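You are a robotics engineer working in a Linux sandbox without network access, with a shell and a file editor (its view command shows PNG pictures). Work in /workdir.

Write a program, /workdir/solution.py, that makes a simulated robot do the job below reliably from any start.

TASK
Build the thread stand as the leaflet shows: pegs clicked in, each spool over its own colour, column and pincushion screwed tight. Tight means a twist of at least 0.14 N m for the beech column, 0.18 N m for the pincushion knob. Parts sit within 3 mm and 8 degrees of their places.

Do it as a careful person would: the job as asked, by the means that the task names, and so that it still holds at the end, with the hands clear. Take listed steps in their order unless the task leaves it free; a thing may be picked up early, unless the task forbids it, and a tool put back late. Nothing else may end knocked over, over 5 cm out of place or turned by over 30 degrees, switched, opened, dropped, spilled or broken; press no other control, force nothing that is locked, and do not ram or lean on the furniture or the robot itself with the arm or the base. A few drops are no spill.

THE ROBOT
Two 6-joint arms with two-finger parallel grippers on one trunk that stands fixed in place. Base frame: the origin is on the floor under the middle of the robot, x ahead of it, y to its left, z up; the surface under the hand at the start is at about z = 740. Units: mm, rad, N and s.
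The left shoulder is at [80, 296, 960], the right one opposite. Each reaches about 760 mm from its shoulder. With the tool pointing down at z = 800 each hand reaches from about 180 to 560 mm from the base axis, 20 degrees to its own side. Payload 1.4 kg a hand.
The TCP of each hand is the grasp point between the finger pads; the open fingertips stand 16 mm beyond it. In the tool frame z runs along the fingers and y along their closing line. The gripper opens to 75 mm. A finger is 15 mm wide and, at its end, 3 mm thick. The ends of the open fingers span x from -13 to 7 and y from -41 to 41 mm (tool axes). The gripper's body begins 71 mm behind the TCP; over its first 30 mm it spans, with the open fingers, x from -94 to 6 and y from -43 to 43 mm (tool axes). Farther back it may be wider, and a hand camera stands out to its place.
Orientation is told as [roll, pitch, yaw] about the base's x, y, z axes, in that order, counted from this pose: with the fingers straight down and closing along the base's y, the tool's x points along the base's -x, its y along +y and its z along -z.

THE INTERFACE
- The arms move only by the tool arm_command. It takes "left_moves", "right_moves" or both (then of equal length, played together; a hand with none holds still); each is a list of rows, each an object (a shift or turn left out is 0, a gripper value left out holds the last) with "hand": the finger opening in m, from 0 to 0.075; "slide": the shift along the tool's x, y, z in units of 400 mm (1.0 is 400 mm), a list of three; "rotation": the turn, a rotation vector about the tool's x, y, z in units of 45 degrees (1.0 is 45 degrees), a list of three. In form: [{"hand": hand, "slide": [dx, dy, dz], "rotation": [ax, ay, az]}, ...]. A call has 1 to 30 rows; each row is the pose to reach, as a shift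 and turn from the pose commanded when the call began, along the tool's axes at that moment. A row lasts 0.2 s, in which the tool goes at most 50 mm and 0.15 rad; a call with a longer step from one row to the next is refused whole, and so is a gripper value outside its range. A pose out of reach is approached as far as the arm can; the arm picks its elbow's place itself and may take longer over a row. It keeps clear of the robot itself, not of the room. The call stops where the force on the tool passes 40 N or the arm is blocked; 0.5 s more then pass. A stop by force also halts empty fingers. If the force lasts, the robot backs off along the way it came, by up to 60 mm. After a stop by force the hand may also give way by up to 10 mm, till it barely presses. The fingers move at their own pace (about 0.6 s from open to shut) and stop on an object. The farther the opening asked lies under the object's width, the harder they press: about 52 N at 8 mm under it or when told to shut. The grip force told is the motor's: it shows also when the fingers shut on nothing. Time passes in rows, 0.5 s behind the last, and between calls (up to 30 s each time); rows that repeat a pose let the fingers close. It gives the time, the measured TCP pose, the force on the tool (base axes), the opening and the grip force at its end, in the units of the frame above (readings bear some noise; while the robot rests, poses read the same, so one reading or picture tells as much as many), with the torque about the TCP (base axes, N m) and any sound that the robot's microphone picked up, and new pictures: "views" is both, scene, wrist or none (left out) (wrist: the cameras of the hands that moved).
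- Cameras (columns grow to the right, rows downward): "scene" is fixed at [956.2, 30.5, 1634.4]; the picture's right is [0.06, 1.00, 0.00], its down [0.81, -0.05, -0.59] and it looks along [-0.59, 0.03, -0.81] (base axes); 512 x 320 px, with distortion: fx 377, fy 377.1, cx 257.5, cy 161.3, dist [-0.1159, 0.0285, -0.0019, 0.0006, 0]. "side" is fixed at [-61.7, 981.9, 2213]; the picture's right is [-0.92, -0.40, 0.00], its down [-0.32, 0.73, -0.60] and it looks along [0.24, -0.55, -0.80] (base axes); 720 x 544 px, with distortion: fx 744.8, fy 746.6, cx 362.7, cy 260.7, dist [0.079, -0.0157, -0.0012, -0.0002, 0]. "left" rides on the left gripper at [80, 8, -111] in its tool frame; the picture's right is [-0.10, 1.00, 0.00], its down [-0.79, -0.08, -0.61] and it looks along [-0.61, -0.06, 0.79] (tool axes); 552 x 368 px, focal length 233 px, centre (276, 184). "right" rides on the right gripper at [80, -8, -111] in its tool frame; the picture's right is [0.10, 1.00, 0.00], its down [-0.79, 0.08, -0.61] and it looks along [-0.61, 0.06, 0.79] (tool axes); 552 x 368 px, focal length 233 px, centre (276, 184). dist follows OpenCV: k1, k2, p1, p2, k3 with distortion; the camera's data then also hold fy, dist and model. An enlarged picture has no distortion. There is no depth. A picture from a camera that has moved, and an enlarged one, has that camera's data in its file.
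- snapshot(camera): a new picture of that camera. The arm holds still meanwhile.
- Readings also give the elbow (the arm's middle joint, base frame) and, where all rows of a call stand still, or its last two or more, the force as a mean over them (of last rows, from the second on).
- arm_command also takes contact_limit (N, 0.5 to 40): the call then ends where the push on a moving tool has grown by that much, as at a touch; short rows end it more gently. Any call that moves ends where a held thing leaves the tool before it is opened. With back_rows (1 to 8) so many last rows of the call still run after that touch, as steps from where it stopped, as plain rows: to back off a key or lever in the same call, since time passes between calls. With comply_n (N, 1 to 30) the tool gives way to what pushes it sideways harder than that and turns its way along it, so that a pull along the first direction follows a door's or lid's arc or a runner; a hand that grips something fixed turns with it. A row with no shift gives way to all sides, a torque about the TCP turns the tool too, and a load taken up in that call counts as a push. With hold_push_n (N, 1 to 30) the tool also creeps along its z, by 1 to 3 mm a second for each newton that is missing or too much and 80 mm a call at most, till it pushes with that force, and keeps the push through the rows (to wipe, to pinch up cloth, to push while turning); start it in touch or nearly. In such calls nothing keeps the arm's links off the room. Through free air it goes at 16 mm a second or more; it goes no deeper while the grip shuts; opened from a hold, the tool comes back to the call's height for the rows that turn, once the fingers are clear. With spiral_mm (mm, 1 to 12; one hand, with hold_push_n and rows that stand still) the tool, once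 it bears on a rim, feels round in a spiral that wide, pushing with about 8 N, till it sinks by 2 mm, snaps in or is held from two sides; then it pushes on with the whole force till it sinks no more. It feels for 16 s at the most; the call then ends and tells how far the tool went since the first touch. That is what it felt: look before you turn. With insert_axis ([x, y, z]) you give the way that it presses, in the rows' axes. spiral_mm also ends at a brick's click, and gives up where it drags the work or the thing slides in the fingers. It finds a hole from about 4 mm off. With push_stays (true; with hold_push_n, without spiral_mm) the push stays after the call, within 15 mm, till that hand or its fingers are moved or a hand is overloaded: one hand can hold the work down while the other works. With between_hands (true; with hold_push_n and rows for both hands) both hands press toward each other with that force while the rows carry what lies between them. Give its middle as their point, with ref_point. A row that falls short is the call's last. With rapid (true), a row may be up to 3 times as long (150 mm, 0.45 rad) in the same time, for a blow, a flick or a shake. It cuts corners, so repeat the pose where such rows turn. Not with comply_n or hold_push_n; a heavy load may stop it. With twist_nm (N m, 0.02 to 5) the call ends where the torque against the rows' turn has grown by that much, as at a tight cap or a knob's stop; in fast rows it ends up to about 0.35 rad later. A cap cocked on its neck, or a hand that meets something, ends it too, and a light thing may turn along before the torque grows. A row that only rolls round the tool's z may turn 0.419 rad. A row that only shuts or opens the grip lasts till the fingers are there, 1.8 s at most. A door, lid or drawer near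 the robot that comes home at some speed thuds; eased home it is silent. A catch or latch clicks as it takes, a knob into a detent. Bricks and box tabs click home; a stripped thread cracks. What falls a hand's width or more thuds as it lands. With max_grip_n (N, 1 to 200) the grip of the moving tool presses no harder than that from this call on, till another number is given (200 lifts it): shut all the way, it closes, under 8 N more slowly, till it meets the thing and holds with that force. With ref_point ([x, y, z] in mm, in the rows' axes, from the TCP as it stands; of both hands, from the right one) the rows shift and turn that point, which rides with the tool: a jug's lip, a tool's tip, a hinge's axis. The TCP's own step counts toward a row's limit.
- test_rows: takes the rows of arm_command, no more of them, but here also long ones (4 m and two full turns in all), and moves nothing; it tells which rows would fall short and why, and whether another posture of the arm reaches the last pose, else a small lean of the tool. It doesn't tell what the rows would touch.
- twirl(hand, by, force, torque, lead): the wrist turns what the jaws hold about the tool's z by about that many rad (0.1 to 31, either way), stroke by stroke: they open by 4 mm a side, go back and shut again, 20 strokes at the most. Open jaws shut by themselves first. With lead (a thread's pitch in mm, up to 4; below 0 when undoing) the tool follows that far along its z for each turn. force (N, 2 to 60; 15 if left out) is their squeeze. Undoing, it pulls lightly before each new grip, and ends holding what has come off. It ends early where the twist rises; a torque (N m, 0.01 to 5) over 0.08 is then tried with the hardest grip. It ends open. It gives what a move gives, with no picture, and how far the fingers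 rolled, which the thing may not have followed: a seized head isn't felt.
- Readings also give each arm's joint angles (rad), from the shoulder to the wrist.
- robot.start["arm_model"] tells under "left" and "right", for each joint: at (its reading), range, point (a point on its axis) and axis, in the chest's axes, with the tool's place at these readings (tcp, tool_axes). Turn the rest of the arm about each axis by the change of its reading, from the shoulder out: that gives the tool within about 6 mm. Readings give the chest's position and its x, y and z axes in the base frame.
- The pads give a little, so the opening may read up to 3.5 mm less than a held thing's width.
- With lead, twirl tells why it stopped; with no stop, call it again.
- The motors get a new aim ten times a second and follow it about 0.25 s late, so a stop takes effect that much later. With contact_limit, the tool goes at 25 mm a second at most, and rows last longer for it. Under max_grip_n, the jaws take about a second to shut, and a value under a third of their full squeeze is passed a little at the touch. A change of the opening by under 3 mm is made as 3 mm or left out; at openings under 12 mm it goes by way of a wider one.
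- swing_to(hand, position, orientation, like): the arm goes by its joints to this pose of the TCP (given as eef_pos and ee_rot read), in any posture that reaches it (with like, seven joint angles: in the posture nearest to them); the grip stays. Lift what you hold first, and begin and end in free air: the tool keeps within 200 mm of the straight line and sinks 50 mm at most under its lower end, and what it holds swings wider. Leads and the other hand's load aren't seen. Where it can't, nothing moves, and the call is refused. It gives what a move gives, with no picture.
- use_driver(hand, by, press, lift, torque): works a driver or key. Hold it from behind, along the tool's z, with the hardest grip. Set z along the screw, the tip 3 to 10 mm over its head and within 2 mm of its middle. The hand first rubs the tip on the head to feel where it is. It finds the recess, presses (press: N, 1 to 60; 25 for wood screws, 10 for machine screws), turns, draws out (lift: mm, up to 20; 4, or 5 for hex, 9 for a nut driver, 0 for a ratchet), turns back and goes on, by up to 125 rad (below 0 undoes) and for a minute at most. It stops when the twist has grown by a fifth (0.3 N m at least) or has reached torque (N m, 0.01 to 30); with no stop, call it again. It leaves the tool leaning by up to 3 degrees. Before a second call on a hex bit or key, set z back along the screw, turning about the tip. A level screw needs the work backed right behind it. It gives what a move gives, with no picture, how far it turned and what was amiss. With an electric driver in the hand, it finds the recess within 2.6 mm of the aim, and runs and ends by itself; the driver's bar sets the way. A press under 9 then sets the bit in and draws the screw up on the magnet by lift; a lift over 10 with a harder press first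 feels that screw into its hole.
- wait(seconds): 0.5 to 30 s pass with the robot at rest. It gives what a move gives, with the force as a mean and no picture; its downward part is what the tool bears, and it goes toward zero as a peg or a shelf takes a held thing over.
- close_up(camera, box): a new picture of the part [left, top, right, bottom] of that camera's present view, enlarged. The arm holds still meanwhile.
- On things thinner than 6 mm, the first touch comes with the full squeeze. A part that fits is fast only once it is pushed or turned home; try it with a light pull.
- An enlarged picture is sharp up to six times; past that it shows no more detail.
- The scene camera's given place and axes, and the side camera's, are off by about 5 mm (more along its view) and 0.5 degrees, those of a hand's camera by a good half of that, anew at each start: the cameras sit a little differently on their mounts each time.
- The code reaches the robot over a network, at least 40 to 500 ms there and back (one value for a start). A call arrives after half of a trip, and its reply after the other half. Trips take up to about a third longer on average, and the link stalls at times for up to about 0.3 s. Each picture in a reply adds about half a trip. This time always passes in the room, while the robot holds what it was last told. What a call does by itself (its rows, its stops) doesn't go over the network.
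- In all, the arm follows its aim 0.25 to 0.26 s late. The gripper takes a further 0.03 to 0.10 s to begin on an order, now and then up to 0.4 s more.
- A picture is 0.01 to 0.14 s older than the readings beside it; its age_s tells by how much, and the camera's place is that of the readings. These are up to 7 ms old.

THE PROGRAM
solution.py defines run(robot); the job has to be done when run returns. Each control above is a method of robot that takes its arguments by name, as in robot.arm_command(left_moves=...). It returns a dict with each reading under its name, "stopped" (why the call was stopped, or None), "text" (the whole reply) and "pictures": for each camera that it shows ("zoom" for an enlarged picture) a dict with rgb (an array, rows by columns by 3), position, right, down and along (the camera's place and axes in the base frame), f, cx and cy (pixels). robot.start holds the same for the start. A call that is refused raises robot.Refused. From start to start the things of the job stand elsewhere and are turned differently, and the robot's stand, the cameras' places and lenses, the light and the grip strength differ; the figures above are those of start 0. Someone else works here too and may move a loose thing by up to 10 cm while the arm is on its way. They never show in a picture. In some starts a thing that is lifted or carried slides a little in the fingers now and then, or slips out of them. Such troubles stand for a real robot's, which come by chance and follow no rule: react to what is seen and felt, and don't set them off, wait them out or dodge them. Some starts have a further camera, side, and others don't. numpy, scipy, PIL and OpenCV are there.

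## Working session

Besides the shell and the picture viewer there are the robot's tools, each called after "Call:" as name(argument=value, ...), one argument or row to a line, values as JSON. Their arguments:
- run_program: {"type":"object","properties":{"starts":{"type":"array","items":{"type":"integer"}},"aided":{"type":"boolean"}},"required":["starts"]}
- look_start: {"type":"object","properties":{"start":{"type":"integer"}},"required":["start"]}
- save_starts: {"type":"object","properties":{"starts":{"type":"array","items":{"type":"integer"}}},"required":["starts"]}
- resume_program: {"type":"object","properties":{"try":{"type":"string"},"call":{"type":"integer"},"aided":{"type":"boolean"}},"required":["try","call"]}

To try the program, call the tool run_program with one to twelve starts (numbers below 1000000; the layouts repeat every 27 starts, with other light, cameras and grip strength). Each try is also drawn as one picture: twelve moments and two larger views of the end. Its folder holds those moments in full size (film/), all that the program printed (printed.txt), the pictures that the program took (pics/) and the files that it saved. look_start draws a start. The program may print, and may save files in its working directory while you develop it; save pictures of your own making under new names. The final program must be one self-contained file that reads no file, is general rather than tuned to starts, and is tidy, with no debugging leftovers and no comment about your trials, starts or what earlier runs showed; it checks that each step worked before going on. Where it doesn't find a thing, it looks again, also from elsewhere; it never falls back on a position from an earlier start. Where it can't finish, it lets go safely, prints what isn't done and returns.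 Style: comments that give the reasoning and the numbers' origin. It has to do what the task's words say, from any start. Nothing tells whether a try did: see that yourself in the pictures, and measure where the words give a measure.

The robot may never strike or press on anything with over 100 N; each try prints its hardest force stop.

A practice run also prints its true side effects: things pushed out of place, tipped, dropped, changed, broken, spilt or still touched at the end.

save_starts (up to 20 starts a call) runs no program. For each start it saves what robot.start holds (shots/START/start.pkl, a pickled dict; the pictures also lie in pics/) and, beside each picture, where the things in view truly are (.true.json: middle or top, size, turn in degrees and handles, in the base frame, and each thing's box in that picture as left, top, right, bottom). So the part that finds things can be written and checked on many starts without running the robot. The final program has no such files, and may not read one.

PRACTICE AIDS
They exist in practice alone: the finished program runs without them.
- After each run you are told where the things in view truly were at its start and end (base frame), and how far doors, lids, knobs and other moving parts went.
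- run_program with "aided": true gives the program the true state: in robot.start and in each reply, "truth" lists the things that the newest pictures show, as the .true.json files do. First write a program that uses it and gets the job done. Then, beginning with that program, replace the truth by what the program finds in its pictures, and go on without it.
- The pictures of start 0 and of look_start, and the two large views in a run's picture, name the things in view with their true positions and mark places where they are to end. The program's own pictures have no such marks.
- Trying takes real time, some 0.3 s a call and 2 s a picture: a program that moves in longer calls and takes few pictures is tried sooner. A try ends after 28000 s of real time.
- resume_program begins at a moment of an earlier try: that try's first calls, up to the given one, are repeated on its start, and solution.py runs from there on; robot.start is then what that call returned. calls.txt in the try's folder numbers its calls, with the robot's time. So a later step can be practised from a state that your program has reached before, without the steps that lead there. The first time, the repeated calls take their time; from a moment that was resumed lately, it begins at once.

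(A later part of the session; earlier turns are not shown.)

```bash
cd /workdir && cat src/p3_parts.py
```

```text
# ---------------------------------------------------------------------------------------- the parts

class Shape:
    """A thing as upright cylinders: rows of x, y, radius, bottom, top, each with its marks.

    The marks say which edges show in a picture: t the top rim, f its far half (a rounded rim shows little
    or no edge on its near side), b the bottom rim, s the two sides, d the outline of a dome. A cylinder
    without height is a hole's mouth or a painted disc.
    """

    def __init__(self, *layers):
        self.solids = np.array([(0, 0, *layer[:3]) for layer in layers], float).reshape(-1, 5)
        self.marks = [layer[3] for layer in layers]

    def plus(self, other, *places):
        """This shape together with a copy of another at each place."""
        whole = Shape()
        whole.solids = np.vstack([self.solids] + [other.solids + (x, y, 0, z, z) for x, y, z in places])
        whole.marks = self.marks + other.marks * len(places)
        return whole

    @classmethod
    def of(cls, things, frame):
        """The shape of several upright things together, in the axes of a frame."""
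        whole = cls()
        whole.solids = np.vstack([Thing(thing.kind, inv(frame) @ thing.pose).solids() for thing in things])
        whole.marks = [marks for thing in things for marks in thing.kind.shape.marks]
        return whole

    @property
    def radius(self):
        return (norm(self.solids[:, :2], axis=1) + self.solids[:, 2]).max()

    @property
    def top(self):
        return self.solids[:, 4].max()

    def rims(self):
        """Points round the top and the bottom of each cylinder."""
        return np.vstack([np.c_[(x, y) + circle(radius, int(radius) + 4), np.full(int(radius) + 4, z)]
                          for x, y, radius, bottom, top in self.solids for z in (bottom, top)])

    def edges(self, eye, step):
        """Points, step apart, on the edges as seen from eye, and the edges' directions there."""
        found = []
        for (x, y, radius, bottom, top), marks in zip(self.solids, self.marks):
            count = max(10, int(2 * np.pi * radius / step))
            ring = np.c_[circle(1.0, count), np.zeros(count)]
            towards = eye - (x, y, bottom)
            for mark, z, arc in (("b", bottom, ring), ("t", top, ring), ("f", top, ring[ring @ towards < radius])):
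                if mark in marks:
                    found.append(((x, y, z) + radius * arc, np.cross(Z, arc)))
            if "s" in marks and norm(towards[:2]) > 1.2 * radius:
                count = max(2, int(0.7 * (top - bottom) / step))
                rise = np.outer((np.arange(count) + 0.5) / count * (top - bottom), Z)
                for side in (1, -1):
                    angle = np.arctan2(towards[1], towards[0]) + side * np.arccos(radius / norm(towards[:2]))
                    foot = np.array([x + radius * np.cos(angle), y + radius * np.sin(angle), bottom])
                    found.append((foot + rise, np.tile(side * Z, (count, 1))))
            if "d" in marks:
                # Scaled to a unit ball, the outline is the circle where the sight lines touch.
                scale = np.array([radius, radius, top - bottom])
                far = norm(towards / scale)
                axes = np.linalg.svd((towards / scale)[None])[2]
                points = towards / scale / far ** 2 + np.sqrt(1 - 1 / far ** 2) * ring[:, :2] @ axes[1:]
                upper = points[:, 2] > 0
                found.append(((x, y, bottom) + points[upper] * scale, np.cross(towards / scale, points[upper]) * scale))
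        directions = np.vstack([directions for _, directions in found])
        return np.vstack([points for points, _ in found]), directions / norm(directions, axis=1)[:, None]


def blocked(points, eye, solids):
    """Which sight lines from the points to eye pass through one of the upright cylinders."""
    solids = solids[solids[:, 4] > solids[:, 3]] + (0, 0, -0.15, 0.15, -0.15)   # no face hides its own rim
    sight = eye - points
    offset = points[:, None, :2] - solids[:, :2]
    flat = (sight[:, :2] ** 2).sum(1)[:, None] + 1e-9
    middle = -(offset * sight[:, None, :2]).sum(2) / flat
    square = middle ** 2 - ((offset ** 2).sum(2) - solids[:, 2] ** 2) / flat
    half = np.sqrt(np.maximum(square, 0))
    low, high = ((solids[:, column] - points[:, 2:]) / (sight[:, 2:] + 1e-9) for column in (3, 4))
    enters = np.maximum(np.maximum(middle - half, np.minimum(low, high)), 0)
    leaves = np.minimum(np.minimum(middle + half, np.maximum(low, high)), 1)
    return (enters < leaves).any(1)


def gap(points, solids):
    """The least distance from a cloud of points (or from each of a stack of clouds) to the cylinders."""
    least = np.full(points.shape[:-2], 1000.0)
    for x, y, radius, bottom, top in solids:
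        beside = np.hypot(points[..., 0] - x, points[..., 1] - y) - radius
        beyond = np.maximum(points[..., 2] - top, bottom - points[..., 2])
        distance = np.hypot(np.maximum(beside, 0), np.maximum(beyond, 0)) + np.minimum(np.maximum(beside, beyond), 0)
        least = np.minimum(least, distance.min(-1))
    return least


class Kind:
    """What is the same for all things of one sort."""

    def __init__(self, name, shape, count, width=0.0, hold=0.0, lead=0.0, drop=0.0, twist=0.0,
                 foot=743.0, sides=0, band=None, reversible=False):
        self.name, self.shape, self.count = name, shape, count
        self.width, self.hold = width, hold      # across where it is gripped; how high the pads take it
        self.lead, self.drop = lead, drop        # how high over its seat it meets its pin, and is let go
        self.twist = twist                       # what counts as tight, if it is screwed on
        self.foot = foot                         # the height in the room at which it stands
        self.sides = sides                       # in how many positions it looks alike; 0 for round things
        self.band = band                         # radius, bottom and top of its coloured part
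        self.reversible = reversible             # either end may be up

    def least_turn(self, angle):
        """The least turn that looks the same on it as this one."""
        return np.angle(np.exp(1j * self.sides * angle)) / max(self.sides, 1)

    def attitudes(self, tilts):
        """Its poses on the ground at the origin, tilted by these angles towards all sides."""
        spins = about(Z, np.arange(0, 2 * np.pi / self.sides, 0.5) if self.sides else np.zeros(1))
        poses = []
        for tilt in tilts:
            ways = np.arange(0, 2 * np.pi if tilt else 0.1, np.pi / (6 if self.shape.top < 30 else 12))
            if self.reversible and tilt == np.pi / 2:
                ways = ways[ways < np.pi - 0.01]
            if self is PEG and tilt == np.pi / 2:
                tilt += np.arctan((9 - 3.5) / 48)            # a peg lies on its collar and its tip
            pose = about(Y, tilt) @ shift(-self.shape.top / 2 * Z)
            pose[2, 3] -= carry(pose, self.shape.rims())[:, 2].min()
            poses.extend((about(Z, ways)[:, None] @ pose @ spins).reshape(-1, 4, 4))
        return np.array(poses)


class Thing:
    """A thing stands by itself or rides on a host: an arm, or the part that it is mounted on."""

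    def __init__(self, kind, pose, colour=None):
        self.kind, self.colour = kind, colour
        self.host, self.own = None, pose          # own is the pose in the host's axes
        self.home = None                          # where it belongs in those axes, once it is mounted
        self.slots = None                         # its place among the calibration's unknowns
        self.failed = []                          # the closing lines of the grips that didn't get it

    def __str__(self):
        return f"{self.colour} {self.kind.name}" if self.colour else self.kind.name

    @property
    def pose(self):
        return self.own if self.host is None else self.host.pose @ self.own

    @pose.setter
    def pose(self, pose):
        self.own = pose if self.host is None else inv(self.host.pose) @ pose

    def attach(self, host):
        pose, self.host, self.slots = self.pose, host, None
        self.pose = pose

    @property
    def mounted(self):
        return isinstance(self.host, Thing)

    @property
    def place(self):
        return self.pose[:3, 3]

    @property
    def middle(self):
        return carry(self.pose, self.kind.shape.top / 2 * Z[None])[0]

    @property
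    def upright(self):
        return tilt_of(self.pose) < 0.1

    def solids(self):
        """Its cylinders in the room; a thing that lies is covered by a row of upright ones."""
        solids, pose, bulge = self.kind.shape.solids, self.pose, 0
        if not self.upright:
            solids = np.array([(x, y, radius, z, z) for x, y, radius, bottom, top in solids
                               for z in np.linspace(bottom, top, int((top - bottom) / max(radius, 4)) + 2)])
            bulge = solids[:, 2] * np.sin(tilt_of(pose))
        low, high = (carry(pose, solids[:, [0, 1, column]]) for column in (3, 4))
        return np.c_[low[:, :2], solids[:, 2], low[:, 2] - bulge, high[:, 2] + bulge]


# The sizes were measured in close pictures from several sides. A part's origin is the middle of its
# foot; the base's is the middle of its top face.
TABLE, TRAY = 740.0, 744.0
HOME = 3.0                                 # a part that stands less than this above its seat is home
WORK_AREA = ((160, 760), (-660, 660))      # in x and y: as far as the arms reach on the table
# The discs' and threads' colours in the hand cameras, as logarithms of red and of blue over green.
HUES = {"red": (0.97, -0.27), "yellow": (0.22, -1.05), "green": (-0.3, -0.41), "blue": (-0.36, 0.3), "white": (0.02, -0.03)}
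SOCKETS = np.c_[circle(62.0, 5), np.zeros(5)]
SHELF_PINS = np.c_[circle(35.0, 3), np.zeros(3)]

BASE = Kind("base", Shape((89.8, -22.4, -4.2, "b"), (86, -4.2, -0.4, "t"),
                          (15.8, -0.4, 3.1, "bt"), (3, 3.1, 17.7, "s"))
            .plus(Shape((21.5, 0, 0, "t"), (8.8, 0, 12.3, "bts"), (4.05, 12.1, 12.1, "t")), *SOCKETS),
            1, foot=762.6, sides=5)
COLUMN = Kind("column", Shape((13.5, 0, 8, "bs"), (13.5, 8, 62.6, "bs"), (13.5, 62.6, 70.6, "bts"),
                              (2.85, 70.6, 102.5, "bs"), (1.85, 102.5, 104.5, "t")),
              1, width=27.0, hold=42.0, lead=14.4, drop=4.5, twist=0.14)
PEG = Kind("peg", Shape((4, 0, 11.1, ""), (8.92, 11.1, 18.7, "bfs"), (4, 18.7, 64, "s"), (2.43, 64, 67.2, "tf")),
           5, width=8.0, hold=27.0, lead=11.0, foot=746.8)
SPOOL = Kind("spool", Shape((14.95, 0, 3, "bt"), (14.48, 5.8, 37, "bs"), (14.95, 37, 39, "b"),
                            (14.95, 40, 40, "t"), (5.52, 40, 40, "t"), (4.57, 39.05, 39.05, "t")),
             5, width=29.0, hold=25.0, lead=48.2, drop=4.0, band=(14.5, 9, 33), reversible=True)
SHELF = Kind("shelf", Shape((47, 0, 6.9, "bt"), (11, 6.9, 22, "bts"), (3.8, 22, 22, "t"))
             .plus(Shape((2.57, 6.9, 23, "s"), (1.67, 23, 25.7, "t")), *SHELF_PINS),
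             1, width=22.0, hold=17.0, lead=34.0, drop=2.0, sides=3)
BOBBIN = Kind("bobbin", Shape((10.47, 0, 1.05, "bt"), (9.85, 1.05, 11.05, "s"), (10.47, 11.05, 11.45, "b"),
                              (10.47, 12, 12, "t"), (3.9, 12, 12, "t"), (3.25, 11.35, 11.35, "t")),
              3, width=21.0, hold=6.0, lead=18.8, drop=4.0, band=(9.9, 2.5, 8), reversible=True)
CUSHION = Kind("pincushion", Shape((20, 0, 14.1, "bts"), (19, 14.1, 21, "b"), (19.4, 18, 35, "d")),
               1, width=40.0, hold=10.0, lead=12.0, drop=4.0, twist=0.18, band=(19.4, 17, 24))
PARTS = (COLUMN, PEG, SPOOL, SHELF, BOBBIN, CUSHION)


# ---------------------------------------------------------------------------------------- the hand's bulk
# In the tool's axes, from the robot's description and from pictures of one hand taken by the other.

FINGER_Z = (15.5, 0, -10, -20, -26, -44, -56)
FINGER_FRONT = (-6, -19, -28, -38, -45, -68, -90)
FINGER_BACK = 6.0                                      # this edge is straight
FINGER_THICK = (3, 6, 7.5, 12, 15, 27, 27)
BOXES = (((-94, 10), (-45, 45), (-150, -60)),          # the gripper's body
         ((10, 70), (-10, 10), (-135, -118)),          # the camera's bracket
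         ((62, 108), (-30, 30), (-143, -98)))          # the camera


class Fingertips(Shape):
    """The outline of both fingertips as their own camera sees them."""

    CORNERS = np.array([(4.85, 7.15, -10.3), (5, 2.57, 14.85), (4.25, 0.05, 15.05), (-6.2, 0, 14.85), (-20.65, 0, -1.45)])
    radius, top = 20.0, 15.0

    def __init__(self, opening):
        super().__init__()
        corners = self.CORNERS + opening / 2 * Y
        self.lines = [line for side in (corners, corners * (1, -1, 1)) for line in zip(side, side[1:])]

    def edges(self, eye, step):
        counts = [max(3, int(norm(end - start) / step)) for start, end in self.lines]
        return (np.vstack([np.linspace(*line, 2 * count + 1)[1::2] for line, count in zip(self.lines, counts)]),
                np.repeat([(end - start) / norm(end - start) for start, end in self.lines], counts, axis=0))


def finger_points(opening, step=6.0):
    points = []
    for z in np.linspace(FINGER_Z[0], FINGER_Z[-1], int(72 / step) + 1):
        front, thick = (np.interp(-z, np.negative(FINGER_Z), values) for values in (FINGER_FRONT, FINGER_THICK))
        across = np.linspace(0, thick, int(thick / step / 1.5) + 2) + opening / 2
        layer = grid(np.linspace(FINGER_BACK, front, int((FINGER_BACK - front) / step) + 2), across, [z])
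        rim = np.isin(layer[:, 0], (FINGER_BACK, front)) | np.isin(layer[:, 1], across[[0, -1]])
        points.append(layer[rim])
    return np.vstack(points)


def box_points(limits, step=11.0):
    points = grid(*(np.linspace(low, high, int((high - low) / step) + 2) for low, high in limits))
    return points[(points[:, 2] == limits[2][1]) | np.isin(points[:, 0], limits[0])]


@lru_cache(maxsize=32)
def hand_points(opening):
    finger = finger_points(opening)
    return np.vstack([finger, finger * (1, -1, 1), *map(box_points, BOXES)])


def hand_faces(opening):
    """The faces of the convex pieces that can stand in the hand camera's sight."""
    finger = finger_points(opening, 12.0)
    pieces = [piece * (1, side, 1) for side in (1, -1) for piece in (finger[finger[:, 2] > -21], finger[finger[:, 2] < -19])]
    pieces.append(grid((-94, 12), (-62, 62), (-150, -68)))
    return [np.unique(ConvexHull(piece).equations.round(6), axis=0) for piece in pieces]


def behind_hand(points, eye, faces):
    """Which sight lines, in the tool's axes, pass through the hand."""
    hidden = np.zeros(len(points), bool)
    for planes in faces:
        start, end = points @ planes[:, :3].T + planes[:, 3] - 0.3, eye @ planes[:, :3].T + planes[:, 3] - 0.3
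        crossing = start / (start - end + 1e-12)
        enters = np.where(start > 0, np.where(end > 0, np.inf, crossing), 0).max(1)
        leaves = np.where((end > 0) & (start <= 0), crossing, 1).min(1)
        hidden |= enters < leaves
    return hidden
```

```bash
cd /workdir && cat vw.py && cat src/p4_vision.py
```

```text
"""vw.py RUN n n ... : draws logged views with the fitted model (green) and the expected one (red)"""
import sys,pickle
from off import *
KINDS={k.name:k for k in (BASE,*PARTS)}
def read(run):
    f=open(f'runs/{run}/views.pkl','rb'); start=pickle.load(f); L={}
    while True:
        try: l=pickle.load(f)
        except Exception: break
        L[l['n']]=l
    r=Rb(); r.start=start; return Bench(r),L
def restore(b,l):
    """the view and the bench's things as they were; returns view, thing"""
    a=b.arms[l['side']=='right']; a.q,a.opening,a.cast=l['q'],l['opening'],l['cast']; b.calibration.state[a.slots]=l['errors']
    b.things=[]; it=None
    for name,colour,pose,mounted,this in l['things']:
        t=Thing(KINDS[name],pose,colour)
        if name=='base': b.base=t
        if mounted: t.attach(b.base)
        b.things.append(t)
        if this: it=t
    return View(a,cv2.imdecode(l['jpg'],1),l['focal'],l['centre']),it
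def picture(b,l,marks=True):
    v,t=restore(b,l); im=v.rgb[...,::-1].copy()
    if l['kind'] and marks:
        sh=Shape.of(b.stand,b.base.pose) if l['kind']=='base' else KINDS[l['kind']].shape
        if l['kind']!='base': draw(v,sh,l['before'],im,(0,0,255))
        draw(v,sh,l['pose'],im)
    cv2.putText(im,'%d %s %s %s'%(l['n'],l['tag'],l['kind'],l['support'] and round(l['support'],2)),(4,16),0,.55,(0,255,255),1)
    return im
if __name__=='__main__':
    ims=[]; marks='-r' not in sys.argv
    for a in sys.argv[1:]:
        if 'start' in a: b,L=read(a)
        elif a[0]!='-': ims.append(picture(b,L[int(a)],marks))
    tile('v/m.png',min(3,len(ims)) if len(ims)!=4 else 2,ims); print(ims[0].shape)


# ---------------------------------------------------------------------------------------- seeing

class Sighting:
    """A fitted pose with its covariance, and the share of the model's edges that the picture bears out."""

    def __init__(self, pose, covariance, support, coverage):
        self.pose, self.covariance, self.support, self.coverage = pose, covariance, support, coverage
        self.quality = support * min(1.0, coverage / 0.85)


class View:
    """A picture of a hand camera, with the arm's state when it was taken."""

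    def __init__(self, arm, rgb, focal, centre):
        self.arm, self.rgb, self.focal, self.centre = arm, rgb, focal, centre
        self.q, self.faces = arm.q, hand_faces(arm.opening)
        self.size = np.array(rgb.shape[1::-1])
        # Edges are weighed against the brightness round them; the 25 keeps the grain in the darks down.
        self.image = cv2.GaussianBlur(rgb.astype(np.float32) + 25, (0, 0), 0.8)
        self.grain = None
        self.refresh()

    @classmethod
    def take(cls, arm, points):
        """An enlarged picture that just holds these points of the room."""
        local = carry(inv(arm.tool() @ arm.true_lens(arm.errors)), points)
        pixels = np.clip(local[:, :2] / np.maximum(local[:, 2:], 1) * arm.focal + arm.centre, 0, arm.size)
        half = arm.size / 2 * np.clip((np.ptp(pixels, axis=0) / arm.size).max(), 1 / 6, 1)   # sharp up to six times
        middle = np.clip((pixels.min(0) + pixels.max(0)) / 2, half, arm.size - half)
        box = np.round(np.r_[middle - half, middle + half]).astype(int).tolist()
        picture = arm.robot.close_up(camera=arm.side, box=box)["pictures"]["zoom"]
        return cls(arm, np.asarray(picture["rgb"]), picture["f"], np.array([picture["cx"], picture["cy"]]))

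    def refresh(self):
        """Places the camera by the calibration as it now stands."""
        self.tool = self.arm.tool(self.q)
        self.camera = self.tool @ self.arm.true_lens(self.arm.errors)
        self.eye = self.camera[:3, 3]

    def reduced(self, point, pixels_per_mm):
        """The same view, no finer than so many pixels to a millimetre at a point."""
        scale = pixels_per_mm * norm(point - self.eye) / self.focal
        if scale > 0.9:
            return self
        view = View.__new__(View)
        view.__dict__.update(self.__dict__, focal=self.focal * scale, centre=self.centre * scale, grain=None)
        view.image = cv2.GaussianBlur(cv2.resize(self.image, None, fx=scale, fy=scale, interpolation=cv2.INTER_AREA), (0, 0), 0.7)
        view.size = np.array(view.image.shape[1::-1])
        return view

    def project(self, points):
        local = (points - self.eye) @ self.camera[:3, :3]
        return local[..., :2] / np.maximum(local[..., 2:], 1) * self.focal + self.centre - 0.5

    def sample(self, image, pixels, border=cv2.BORDER_REPLICATE):
        flat = pixels.astype(np.float32).reshape(len(pixels), -1, 2)
        return cv2.remap(image, flat, None, cv2.INTER_LINEAR, borderMode=border).reshape(*pixels.shape[:-1], -1)

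    def shows(self, points, solids=None):
        """Which points lie in the picture, and neither behind the hand nor behind the cylinders."""
        pixels = self.project(points)
        seen = (pixels > 3).all(1) & (pixels < self.size - 4).all(1)
        to_tool = inv(self.tool)
        seen &= ~behind_hand(carry(to_tool, points), carry(to_tool, self.eye[None])[0], self.faces)
        return seen if solids is None else seen & ~blocked(points, self.eye, solids)

    def hue(self, points, solids):
        """The colour at those of the points that show, as logarithms of red and blue over green; or None."""
        points = points[self.shows(points, solids)]
        if len(points) < 3:
            return None
        red, green, blue = np.log(self.sample(self.image, self.project(points))).T
        return np.median([red - green, blue - green], axis=1) - self.arm.cast

    def band_hue(self, kind, pose, solids):
        """The colour of a part's thread or velvet."""
        radius, bottom, top = kind.band
        eye = carry(inv(pose), self.eye[None])[0]
        angles, heights = grid(np.arctan2(eye[1], eye[0]) + span(0.75, 0.25), np.linspace(bottom, top, 5)).T
        points = np.c_[radius * np.cos(angles), radius * np.sin(angles), heights]
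        return self.hue(carry(pose, points[~blocked(points, eye, kind.shape.solids)]), solids)

    def outline(self, shape, pose, spacing):
        """The edge points of a shape that it doesn't hide itself, in its axes, with their normals in the picture."""
        eye = carry(inv(pose), self.eye[None])[0]
        points, directions = shape.edges(eye, spacing * norm(eye) / self.focal)
        keep = ~blocked(points, eye, shape.solids[["d" not in marks for marks in shape.marks]])
        points, directions = points[keep], directions[keep]
        along = self.project(carry(pose, points + 0.05 * directions)) - self.project(carry(pose, points))
        return points, along[:, ::-1] * (1, -1) / (norm(along, axis=1)[:, None] + 1e-12)

    def edges_across(self, pixels, normals, reach):
        """The edges that cross each normal within reach pixels: how far out, and how clear (0 to 1)."""
        steps = np.arange(-reach - 2, reach + 3.0)
        lines = pixels[:, None] + steps[:, None] * normals[:, None]
        sideways = (normals[:, ::-1] * (1, -1))[:, None]
        profile = sum(self.sample(self.image, lines + offset * sideways) for offset in (-2, 0, 2)) / 3
        slope = (profile[:, 2:] - profile[:, :-2]) / 2 / profile.mean(1, keepdims=True)
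        grey = slope.mean(2)
        # Changes of hue count double: shadows change the brightness alone.
        strength = np.sqrt(grey ** 2 + 4 * ((slope - grey[..., None]) ** 2).mean(2))
        before, peak, after = strength[:, :-2], strength[:, 1:-1], strength[:, 2:]
        offsets = steps[2:-2] + np.clip(0.5 * (before - after) / np.minimum(before - 2 * peak + after, -1e-9), -0.5, 0.5)
        return offsets, ((peak > before) & (peak >= after)) * peak ** 2 / (peak ** 2 + 0.03 ** 2)

    def fit(self, shape, pose, spreads, solids=None, reaches=(6, 3, 3), expected=None):
        """Moves a shape from a first pose onto the picture's edges.

        spreads (a covariance of shift and turn) says how far it may stray from the expected pose.
        """
        expected = pose if expected is None else expected
        prior = inv(spreads)
        for reach in reaches:
            points, normals = self.outline(shape, pose, 5.0)
            seen = self.shows(carry(pose, points), solids)
            if seen.sum() < 12:
                return Sighting(pose, spreads, 0.0, 0.0)
            points, normals = points[seen], normals[seen]
            pixels = self.project(carry(pose, points))
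            offsets, clarity = self.edges_across(pixels, normals, reach)
            rows = np.arange(len(points))
            # Each point follows the clearest edge near it, and "near" narrows from round to round.
            for near in np.geomspace(0.6 * reach, max(0.2 * reach, 0.6), 5):
                places = carry(pose, points)
                errors = offsets - ((self.project(places) - pixels) * normals).sum(1)[:, None]
                weights = clarity * np.exp(-0.5 * (errors / near) ** 2)
                best = weights.argmax(1)
                weights, errors = weights[rows, best], errors[rows, best]
                local = (places - self.eye) @ self.camera[:3, :3]
                pull = np.c_[normals, -(normals * local[:, :2]).sum(1) / local[:, 2]] * self.focal / local[:, 2:]
                pull = pull @ self.camera[:3, :3].T
                slope = np.c_[pull, np.cross(places - pose[:3, 3], pull)]
                weighted = slope.T * weights / 4                     # neighbouring points err alike
                covariance = inv(weighted @ slope + prior)
                pose = displaced(pose, covariance @ (weighted @ errors - prior @ difference(pose, expected)))
        return Sighting(pose, covariance, weights.mean(), seen.mean())

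    def scan(self, shape, pose, offsets, solids=None):
        """How well the picture's edges run along a shape's outline (up to 0.5), for each shift of its pose."""
        if self.grain is None:
            smooth = cv2.GaussianBlur(np.log(self.image), (0, 0), 1.0)
            across, down = (cv2.Sobel(smooth, -1, *order) / 8 for order in ((1, 0), (0, 1)))
            across, down = (2 * slope - slope.mean(2, keepdims=True) for slope in (across, down))
            xx, xy, yy = (across * across).mean(2), (across * down).mean(2), (down * down).mean(2)
            self.grain = cv2.GaussianBlur(np.dstack([xx - yy, 2 * xy]) / (xx + yy + 0.015 ** 2)[..., None], (0, 0), 1.2)
        points, normals = self.outline(shape, pose, 5.0)
        points = carry(pose, points)
        seen = self.shows(points, solids)
        if seen.sum() <= 0.3 * len(seen):
            return np.zeros(len(offsets))
        pick = np.flatnonzero(seen)[::seen.sum() // 150 + 1]
        doubled = np.c_[normals[pick, 0] ** 2 - normals[pick, 1] ** 2, 2 * normals[pick, 0] * normals[pick, 1]]
        grain = self.sample(self.grain, self.project(points[pick] + offsets[:, None]), cv2.BORDER_CONSTANT)
        return np.einsum("ijk,jk->i", grain, doubled) / len(pick) / 2


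def spread(shift_mm, turn_rad):
    """A covariance of shift and turn from spreads, given for all three axes alike or for each."""
    return np.diag(np.r_[np.broadcast_to(shift_mm, 3), np.broadcast_to(turn_rad, 3)] ** 2.0)


def peaks(scores, places, apart, count):
    """The indices of the best scores whose places lie apart."""
    scores, best = scores.copy(), []
    while len(best) < count and scores.max() > 0:
        best.append(scores.argmax())
        scores[norm(places - places[best[-1]], axis=1) < apart] = 0
    return best


def search(view, shape, starts, offsets, spreads, solids, expected=None, tries=3):
    """The best fit of a shape among the start poses shifted by the offsets.

    The spreads count from the expected pose or, if there is none, from each pose that is tried.
    """
    # Finer than 4.5 pixels to a millimetre, a picture only adds the facets and the grain of things.
    coarse, middling, fine = (view.reduced(starts[0][:3, 3], pixels)
                              for pixels in (sharpness(shape), 1.6 * sharpness(shape), 4.5))
    scores = np.concatenate([coarse.scan(shape, start, offsets, solids) for start in starts])
    poses = (shift(offsets) @ np.array(starts)[:, None]).reshape(-1, 4, 4)
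    landmarks = carry(poses, np.array([[0, 0, 0], [0, 0, shape.top]])).reshape(-1, 6)
    anchors = poses if expected is None else [expected] * len(poses)
    best, expected = Sighting(starts[0], spreads, 0.0, 0.0), anchors[0]
    for index in peaks(scores, landmarks, 5 / sharpness(shape), tries):
        rough = coarse.fit(shape, poses[index], spreads, solids, (6, 4), anchors[index])
        sighting = middling.fit(shape, rough.pose, spreads, solids, (4, 3), anchors[index])
        if sighting.support > best.support:
            best, expected = sighting, anchors[index]
    # A flange has two edges a millimetre apart, and the fit may have settled on the wrong one.
    ray = best.pose[:3, 3] - view.eye
    starts = shift(np.vstack([np.outer((0, -0.8, 0.8), view.camera[:3, 1]), np.outer((-2, 2), ray / norm(ray))])) @ best.pose
    return max((fine.fit(shape, start, spreads, solids, (5, 3, 3), expected) for start in starts),
               key=lambda sighting: sighting.support)


def sharpness(shape):
    """Pixels to a millimetre for a search: enough for the outline, too few for the thread's texture."""
    return float(np.clip(40 / shape.radius, 0.7, 2.0))


def sweep(view, kind, attitudes, solids, count):
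    """The best sightings of a kind of thing, in any of these attitudes, anywhere on the table in a view."""
    shape, step = kind.shape, 2.5 / sharpness(kind.shape)
    # The outline is worked out once for each tile of 40 mm, and shifted about within it.
    cells = round(40 / step)
    offsets = grid(*[(np.arange(cells) - (cells - 1) / 2) * step] * 2, [0])
    tiles = grid(*(np.arange(low, high, cells * step) for low, high in WORK_AREA), [kind.foot if tilt_of(attitudes[0]) < 0.1 else TRAY - 1])
    pixels = view.project(tiles + shape.top / 2 * Z)
    tiles = tiles[(pixels > -20).all(1) & (pixels < view.size + 20).all(1) & (gap(tiles[:, None], solids) > -25)]
    if not len(tiles):
        return []
    coarse = view.reduced(tiles.mean(0), sharpness(shape))
    starts = (shift(tiles)[:, None] @ attitudes).reshape(-1, 4, 4)
    scores = np.concatenate([coarse.scan(shape, start, offsets, solids) for start in starts])
    middles = (carry(starts, np.array([[0, 0, shape.top / 2]])) + offsets).reshape(-1, 3)
    scores[gap(middles[:, None] * (1, 1, 0) + (TRAY + 8) * Z, solids) < 0.7 * min(shape.radius, shape.top)] = 0
    sightings = []
    for index in peaks(scores, middles, 8, count):
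        start = shift(offsets[index % len(offsets)]) @ starts[index // len(offsets)]
        spreads = spread((10, 10, 3), (0.03, 0.03, 0.3) if tilt_of(start) < 0.1 else 0.2)
        rough = coarse.fit(shape, start, spreads, solids, (5, 3))
        sightings.append(view.fit(shape, rough.pose, spreads, solids, (4, 3), start))
    return sightings
```

```bash
cd /workdir && cat src/p5_bench.py
```

```text
# ---------------------------------------------------------------------------------------- the work place

class Bench:
    """The two arms and what is known to stand before them."""

    CHEST, LEDGE = 130.0, (165.0, 875.0)     # how far ahead the robot's own front reaches; and its ledge, and how high
    SIGHT = np.array([-np.sin(0.3), 0, np.cos(0.3)])   # the middle of the camera's sector that the fingers leave free
    # The share of a model's edges that a picture has to bear out. Things that are there reach 0.45 to 0.8.
    CREDIBLE = 0.4

    def __init__(self, robot):
        self.Refused = robot.Refused
        self.surveyed = self.clear = False
        self.calibration = Calibration()
        self.arms = [Arm(robot, side, self.calibration) for side in ("left", "right")]
        self.base = Thing(BASE, shift([430, 0, BASE.foot]))      # until it is found: in the middle of the arms' reach
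        self.things = [self.base]
        self.discs = None                                        # the colours under the sockets
        self.working = None                                      # the arm that has the space
        self.vacant = []                                         # flat places that parts have been taken from
        self.leaflet = np.inf                                    # how far ahead the leaflet may begin
        # The hands travel above this: at first above the tallest part, the column.
        self.floor = TRAY + COLUMN.shape.top

    def solids(self, *without):
        return np.vstack([np.zeros((0, 5))] + [thing.solids() for thing in self.things if thing not in without])

    @property
    def stand(self):
        """The base and all that has been mounted on it."""
        return [thing for thing in self.things if thing.mounted or thing is self.base]

    @property
    def top(self):
        """How high the stand reaches as it now is."""
        return max(thing.solids()[:, 4].max() for thing in self.stand)

    @property
    def free_arms(self):
        return [arm for arm in self.arms if not arm.held]

    # ---- moving about

    def clearance(self, tools, points, solids, floor=TRAY):
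        """How near points that ride with the tool come to anything, for each of the tool's poses."""
        cloud = carry(tools, points)
        # The fingertips have to go down to the table; the rest stays above the trays' rims.
        floor = floor + np.interp(points[:, 2], (-10, 10), (8, -15))
        room = np.min([cloud[..., 2] - floor, cloud[..., 0] - self.CHEST, (cloud[..., ::2] - self.LEDGE).max(-1)], (0, -1))
        low, high = cloud.reshape(-1, 3).min(0) - 30, cloud.reshape(-1, 3).max(0) + 30
        near = ((solids[:, :2] + solids[:, 2:3] > low[:2]) & (solids[:, :2] - solids[:, 2:3] < high[:2])).all(1)
        near &= (solids[:, 4] > low[2]) & (solids[:, 4] > solids[:, 3])
        return np.minimum(room, gap(cloud, solids[near]))

    def overhang(self, tools):
        """How far the hand reaches into the leaflet's space at each pose. The leaflet leans back by 30 degrees."""
        corners = carry(tools, np.vstack([grid(*limits) for limits in BOXES] + [pad(0)]))
        return np.maximum(corners[..., 0] - 0.5 * (corners[..., 2] - TABLE) - self.leaflet, 0).max(-1)

    @staticmethod
    def bulk(arm, opening):
        """Points all over a hand and what it holds, in the tool's axes."""
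        points = hand_points(opening)
        return np.vstack([points, carry(arm.held.own, arm.held.kind.shape.rims())]) if arm.held else points

    def park(self, arm):
        self.travel(arm, shift([270, 470 * arm.sign, 980]) @ hand_turn(0.7 * arm.sign, 0))

    def use(self, arm):
        """Gives the space to this arm: the other one goes out to its own side."""
        if self.working is not arm:
            self.park(self.arms[arm is self.arms[0]])
            self.working = arm

    def travel(self, arm, pose, opening=None):
        """Takes the tool up, across and down to a pose, high enough to pass everything by 25 mm."""
        points, solids = self.bulk(arm, max(arm.opening, opening or 0)), self.solids(arm.held)
        ends = unfold(np.array([arm.q, arm.joints(pose)]))
        heights = np.array([arm.tool()[2, 3], pose[2, 3]])
        ways = []
        for rise in (0, 15, 30, 50, 75, 100, 135, 170):
            tops = ends + np.outer(heights.max() + rise - heights, np.eye(6)[2])
            way = np.vstack([np.linspace(ends[0], tops[0], 8), np.linspace(*tops, 24), np.linspace(tops[1], ends[1], 8)])
            way = np.clip(fold(way, least_bend=0.15), LOWEST + 0.05, HIGHEST - 0.05)
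            ways.append((self.clearance(arm.tool(way[8:-8]), points, solids, self.floor).min(), way))
            if ways[-1][0] >= 25:
                break
        way = max(ways, key=lambda one: one[0])[1]
        steps = difference(chain(way[1:]), chain(way[:-1]))
        length = np.r_[0, np.cumsum(np.maximum(norm(steps[:, :3], axis=1), 320 * norm(steps[:, 3:], axis=1)) + 1e-6)]
        marks = length[-1] * ease(int(length[-1] / 26) + 4)
        arm.glide(np.array([np.interp(marks, length, angles) for angles in way.T]).T, opening)

    def viewpoint(self, arm, target, distance, yaw=0.0, lean=0.2):
        """The pose nearest to the wished one from which the hand camera has the target in free sight.

        yaw counts from the line between the arm's shoulder and the target.
        """
        options = grid(span(2.1, 0.15), np.arange(-0.5, 0.75, 0.1), distance * np.array([0.85, 1, 1.2, 1.45]))
        outward = target - arm.mount[:3, 3]
        turns = hand_turn(np.arctan2(outward[1], outward[0]) + options[:, 0], options[:, 1])
        tools = shift(target) @ turns @ shift(-np.outer(options[:, 2], self.SIGHT) - arm.lens[:3, 3])
        cost = abs(options[:, 0] - yaw) + 2 * abs(options[:, 1] - lean) + 3 * abs(np.log(options[:, 2] / distance))
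        cost[(arm.margin(tools) < 0.05) | (self.overhang(tools) > 0)] = np.inf
        points, solids = self.bulk(arm, arm.WIDEST), self.solids(arm.held)
        for index in np.argsort(cost)[:np.isfinite(cost).sum()]:
            if self.clearance(tools[index], points, solids, self.floor) > 25:
                return tools[index]
        raise Setback(f"the {arm.side} hand can't get a view of {np.round(target)}")

    def face(self, arm, target, distance, yaw=0.0, lean=0.2):
        """Takes a hand's camera to where it sees a target."""
        self.use(arm)
        self.travel(arm, self.viewpoint(arm, target, distance, yaw, lean), None if arm.held else arm.WIDEST)

    def nearest_arm(self, place):
        return min(self.arms, key=lambda arm: norm(place - arm.mount[:3, 3]) - 60 * (arm is self.working))

    # ---- looking at a thing

    def look(self, arm, thing, around):
        """A picture that holds a thing and so many millimetres round it."""
        shape = thing.kind.shape
        ring = circle(shape.radius + around, 8)
        ends = (shape.solids[:, 3].min() - (0 if thing.upright else around), shape.top + (0 if thing.upright else around))
        return View.take(arm, carry(thing.pose, np.vstack([np.c_[ring, np.full(8, z)] for z in ends])))

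    def credible(self, view, kind, sighting):
        """Whether a sighting is good enough to act on. Bobbins and pincushion also have to be pink or red."""
        if kind is BASE:
            # Each part on it adds its own play, so right and wrong fits alike score less as the stand grows.
            return sighting.support > max(0.46 - 0.014 * len(self.stand), 0.25) and sighting.coverage > 0.08
        if sighting.support < self.CREDIBLE or sighting.coverage < 0.25:
            return False
        return kind not in (BOBBIN, CUSHION) or reddish(view.band_hue(kind, sighting.pose, None))

    def sight_fingers(self, arm):
        """Ties the camera to the open fingertips; its place on the hand is given only to about 3 mm."""
        view = View.take(arm, carry(arm.pose, grid([0], (-55, 55), (25, -15))))
        view.faces = []
        offsets = grid(span(7, 1.25), span(7, 1.25), span(12, 3)) @ view.camera[:3, :3].T
        sighting = search(view, Fingertips(arm.opening), [view.tool], offsets, spread(5, 0.005), None)
        shown = carry(inv(view.camera) @ sighting.pose, pad(0)[None])
        note("   fingers", arm.side, "%.2f" % sighting.support, carry(inv(view.tool) @ sighting.pose, pad(0)[None]) - pad(0))  #dev
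        if sighting.support > 0.6:
            self.calibration.update(arm.slots, lambda errors: (carry(arm.true_lens(errors), shown) - pad(0))[:, 0],
                                    0.4 ** 2 * np.eye(3))

    def sight_base(self, view, radius):
        """Looks for the base, with all that has been mounted on it, within a radius of where it was.

        A narrow search leaves it turned as it was: often little more than its round rim is in the picture.
        """
        shape, pose = Shape.of(self.stand, self.base.pose), self.base.pose
        step, tilt = 2.5 / sharpness(shape), min(radius / 1000, 0.06)
        return search(view, shape, pose @ about(Z, span(min(radius / 250, np.pi / 5), 0.16)),
                      grid(span(radius, step), span(radius, step), span(radius / 10, 4 * step)),
                      spread((radius / 2, radius / 2, radius / 4), (tilt, tilt, radius / 400)), self.solids(*self.stand), pose)

    def spot_base(self, arm, radius):
        """Measures the base from where the hand is. Returns False if it isn't where it was."""
        view = self.look(arm, self.base, radius)
        sighting = self.sight_base(view, radius)
        seen(view, "base", self.base, sighting)  #dev
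        return self.credible(view, BASE, sighting) and self.learn(view, self.base, sighting)

    def spot(self, arm, thing, radius):
        """Measures a loose part from where the hand is. Returns False if it isn't where it was."""
        view, shape = self.look(arm, thing, radius + 4), thing.kind.shape
        step = 2.5 / sharpness(shape)
        spreads = spread((20, 20, 5), (0.03, 0.03, 0.2) if thing.upright else 0.15)
        starts = thing.pose @ about(Z, span(0.3, 0.15) if thing.kind.sides else np.zeros(1))
        sighting = search(view, shape, starts, grid(span(radius, step), span(radius, step), [0]), spreads, self.solids(thing))
        seen(view, "spot", thing, sighting)  #dev
        return self.credible(view, thing.kind, sighting) and self.learn(view, thing, sighting)

    def inspect(self, arm, part, high=0.0):
        """Measures a mounted part. It has a millimetre of play on its pin, and may stand up to high mm too high.

        Returns how far it stands above its seat, or None if it doesn't show there.
        """
        view, kind = self.look(arm, part, 6 + high / 2), part.kind
        home = part.host.pose @ shift(part.home[:3, 3]) @ about(Z, yaw_of(part.own))
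        starts = home @ about(Z, span(np.pi / kind.sides, 0.1) if kind.sides else np.zeros(1))
        ray = (part.middle - view.eye) / norm(part.middle - view.eye)
        sighting = search(view, kind.shape, starts, grid(span(3, 1), span(3, 1), np.arange(0, high + 1, 1.5)),
                          spread((1, 1, 0.7 + high), (0.02, 0.02, 1)) + np.pad(np.outer(5 * ray, 5 * ray), (0, 3)),
                          self.solids(part), home)
        seen(view, "inspect", part, sighting)  #dev
        # The picture leaves the distance in doubt by about 1.5 mm. That the part is on its pin, within
        # 0.6 mm as a rule, narrows this down; and if it is home, its seat's height settles it.
        offset = (sighting.pose - home)[:3, 3]
        likely = offset - ray * (offset[:2] @ ray[:2]) / (ray[:2] @ ray[:2] + (0.6 / 1.5) ** 2)
        if sighting.support < self.CREDIBLE - 0.05 or sighting.coverage < 0.15 or norm(likely[:2]) > 4:
            return None
        if not kind.twist:
            part.pose = shift(-ray * offset[2] / ray[2] if likely[2] < HOME else likely - offset) @ sighting.pose
        return likely[2]

    def gauge(self, arm):
        """Measures how the part sits in the fingers.

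        It can slide along its axis and swing about the closing line. A shift across the pads would look
        much like both together, so that is allowed only where nothing else fits. For the same reason
        a new pose has to fit clearly better than the old one.
        """
        part, shape = arm.held, arm.held.kind.shape
        view = self.look(arm, part, 12)
        pose, pivot = part.pose, carry(view.tool, pad(0)[None])[0]
        along, closing = pose[:3, 2], view.tool[:3, 1]
        across, lever = np.cross(closing, along), pose[:3, 3] - pivot
        old = best = view.reduced(pivot, 4.5).fit(shape, pose, spread(0.01, 0.0001), None, (3,))
        for slides, swings, aside, gain in ((span(3, 1), span(0.05, 0.0125), 0.3, 0.04),
                                            (span(18, 1.5), span(0.6, 0.05), 3.0, 0.18)):
            if best.support + gain < 0.7:
                modes = np.array([np.r_[aside * across, 0, 0, 0], np.r_[0.3 * closing, 0, 0, 0], np.r_[2 * along, 0, 0, 0],
                                  np.r_[0, 0, 0, 0.1 * along], 0.02 * np.r_[np.cross(closing, lever), closing],
                                  0.002 * np.r_[np.cross(across, lever), across]])
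                starts = shift(pivot) @ about(closing, swings)[:, None] @ shift(np.outer(slides, along) - pivot) @ pose
                sighting = search(view, shape, starts.reshape(-1, 4, 4), np.zeros((1, 3)), modes.T @ modes, None)
                if sighting.support > best.support + gain and sighting.coverage > 0.7 * old.coverage:
                    best = sighting
        seen(view, "held", part, best)  #dev
        if best.support < 0.25:
            raise Setback(f"the {part} doesn't show in the fingers")
        part.pose = best.pose

    def learn(self, view, thing, sighting):
        """Takes a thing's pose from a sighting; one that stands upright also corrects the calibration."""
        if tilt_of(sighting.pose) > 0.1 and thing is not self.base:
            thing.pose, thing.slots = sighting.pose if thing.kind.sides else unspun(sighting.pose), None
            return True
        arm, calibration = view.arm, self.calibration
        relative = inv(view.camera) @ sighting.pose
        # The distance comes from the size in the picture, and the models' radii are good to about 0.1 mm.
        ray = sighting.pose[:3, 3] - view.eye
        noise = 4 * sighting.covariance + spread(0.0, 0.3 / thing.kind.shape.radius)
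        noise[:3, :3] += np.outer(ray, ray) * (0.12 / thing.kind.shape.radius + 0.001) ** 2

        def misfit(unknowns):
            errors, place = unknowns[:, :-4], unknowns[:, -4:]
            pose = arm.true_tool(errors, view.q) @ arm.true_lens(errors) @ relative
            return difference(pose, shift(place[:, :3]) @ about(Z, place[:, 3]))

        def update():
            return calibration.update(np.r_[arm.slots, thing.slots], misfit, noise + calibration.UNEXPLAINED)

        if thing.slots is None or not update():
            note("      new slots", thing, thing.slots is None)  #dev
            # A new thing, or one that has been moved: only its height is known. Loose parts stand on
            # the table or a tray, 4 mm apart.
            thing.slots = calibration.enrol([*sighting.pose[:2, 3], thing.kind.foot, yaw_of(sighting.pose)],
                                            [100, 100, 0.3 if thing.kind in (BASE, PEG) else 4, 1])
            if not update():
                note("      REJECTED", thing)  #dev
                thing.slots = None
                if thing is self.base:
                    return False
        for other in self.things:
            if other.slots is not None:
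                other.pose = shift(calibration.state[other.slots[:3]]) @ about(Z, calibration.state[other.slots[3]])
        # The next move starts from this very posture, so this sighting counts for more than the filter's
        # mean. The filter only lends it the height and the knowledge that the thing stands level.
        view.refresh()
        pose = view.camera @ relative
        if thing.slots is not None:
            level = shift([*pose[:2, 3], thing.place[2]]) @ about(Z, yaw_of(pose))
            doubt = np.diag([1.0 + calibration.covariance[thing.slots[2], thing.slots[2]], 0.003 ** 2, 0.003 ** 2])
            pose = displaced(pose, noise[:, 2:5] @ np.linalg.solve(noise[2:5, 2:5] + doubt, difference(level, pose)[2:5]))
        thing.pose = shift(pose[:3, 3]) @ about(Z, yaw_of(pose))
        return True


def reddish(hue):
    """Wood, trays and steel lie below 0 in the sum of both hues, whatever the light; pink thread above 0.25."""
    return hue is None or hue.sum() > 0.13
```

```bash
cd /workdir && python3 vw.py -r 026_start7 264 266 268 236 237 238 026_start0 265 267 269
```

```text
(368, 552, 3)
```

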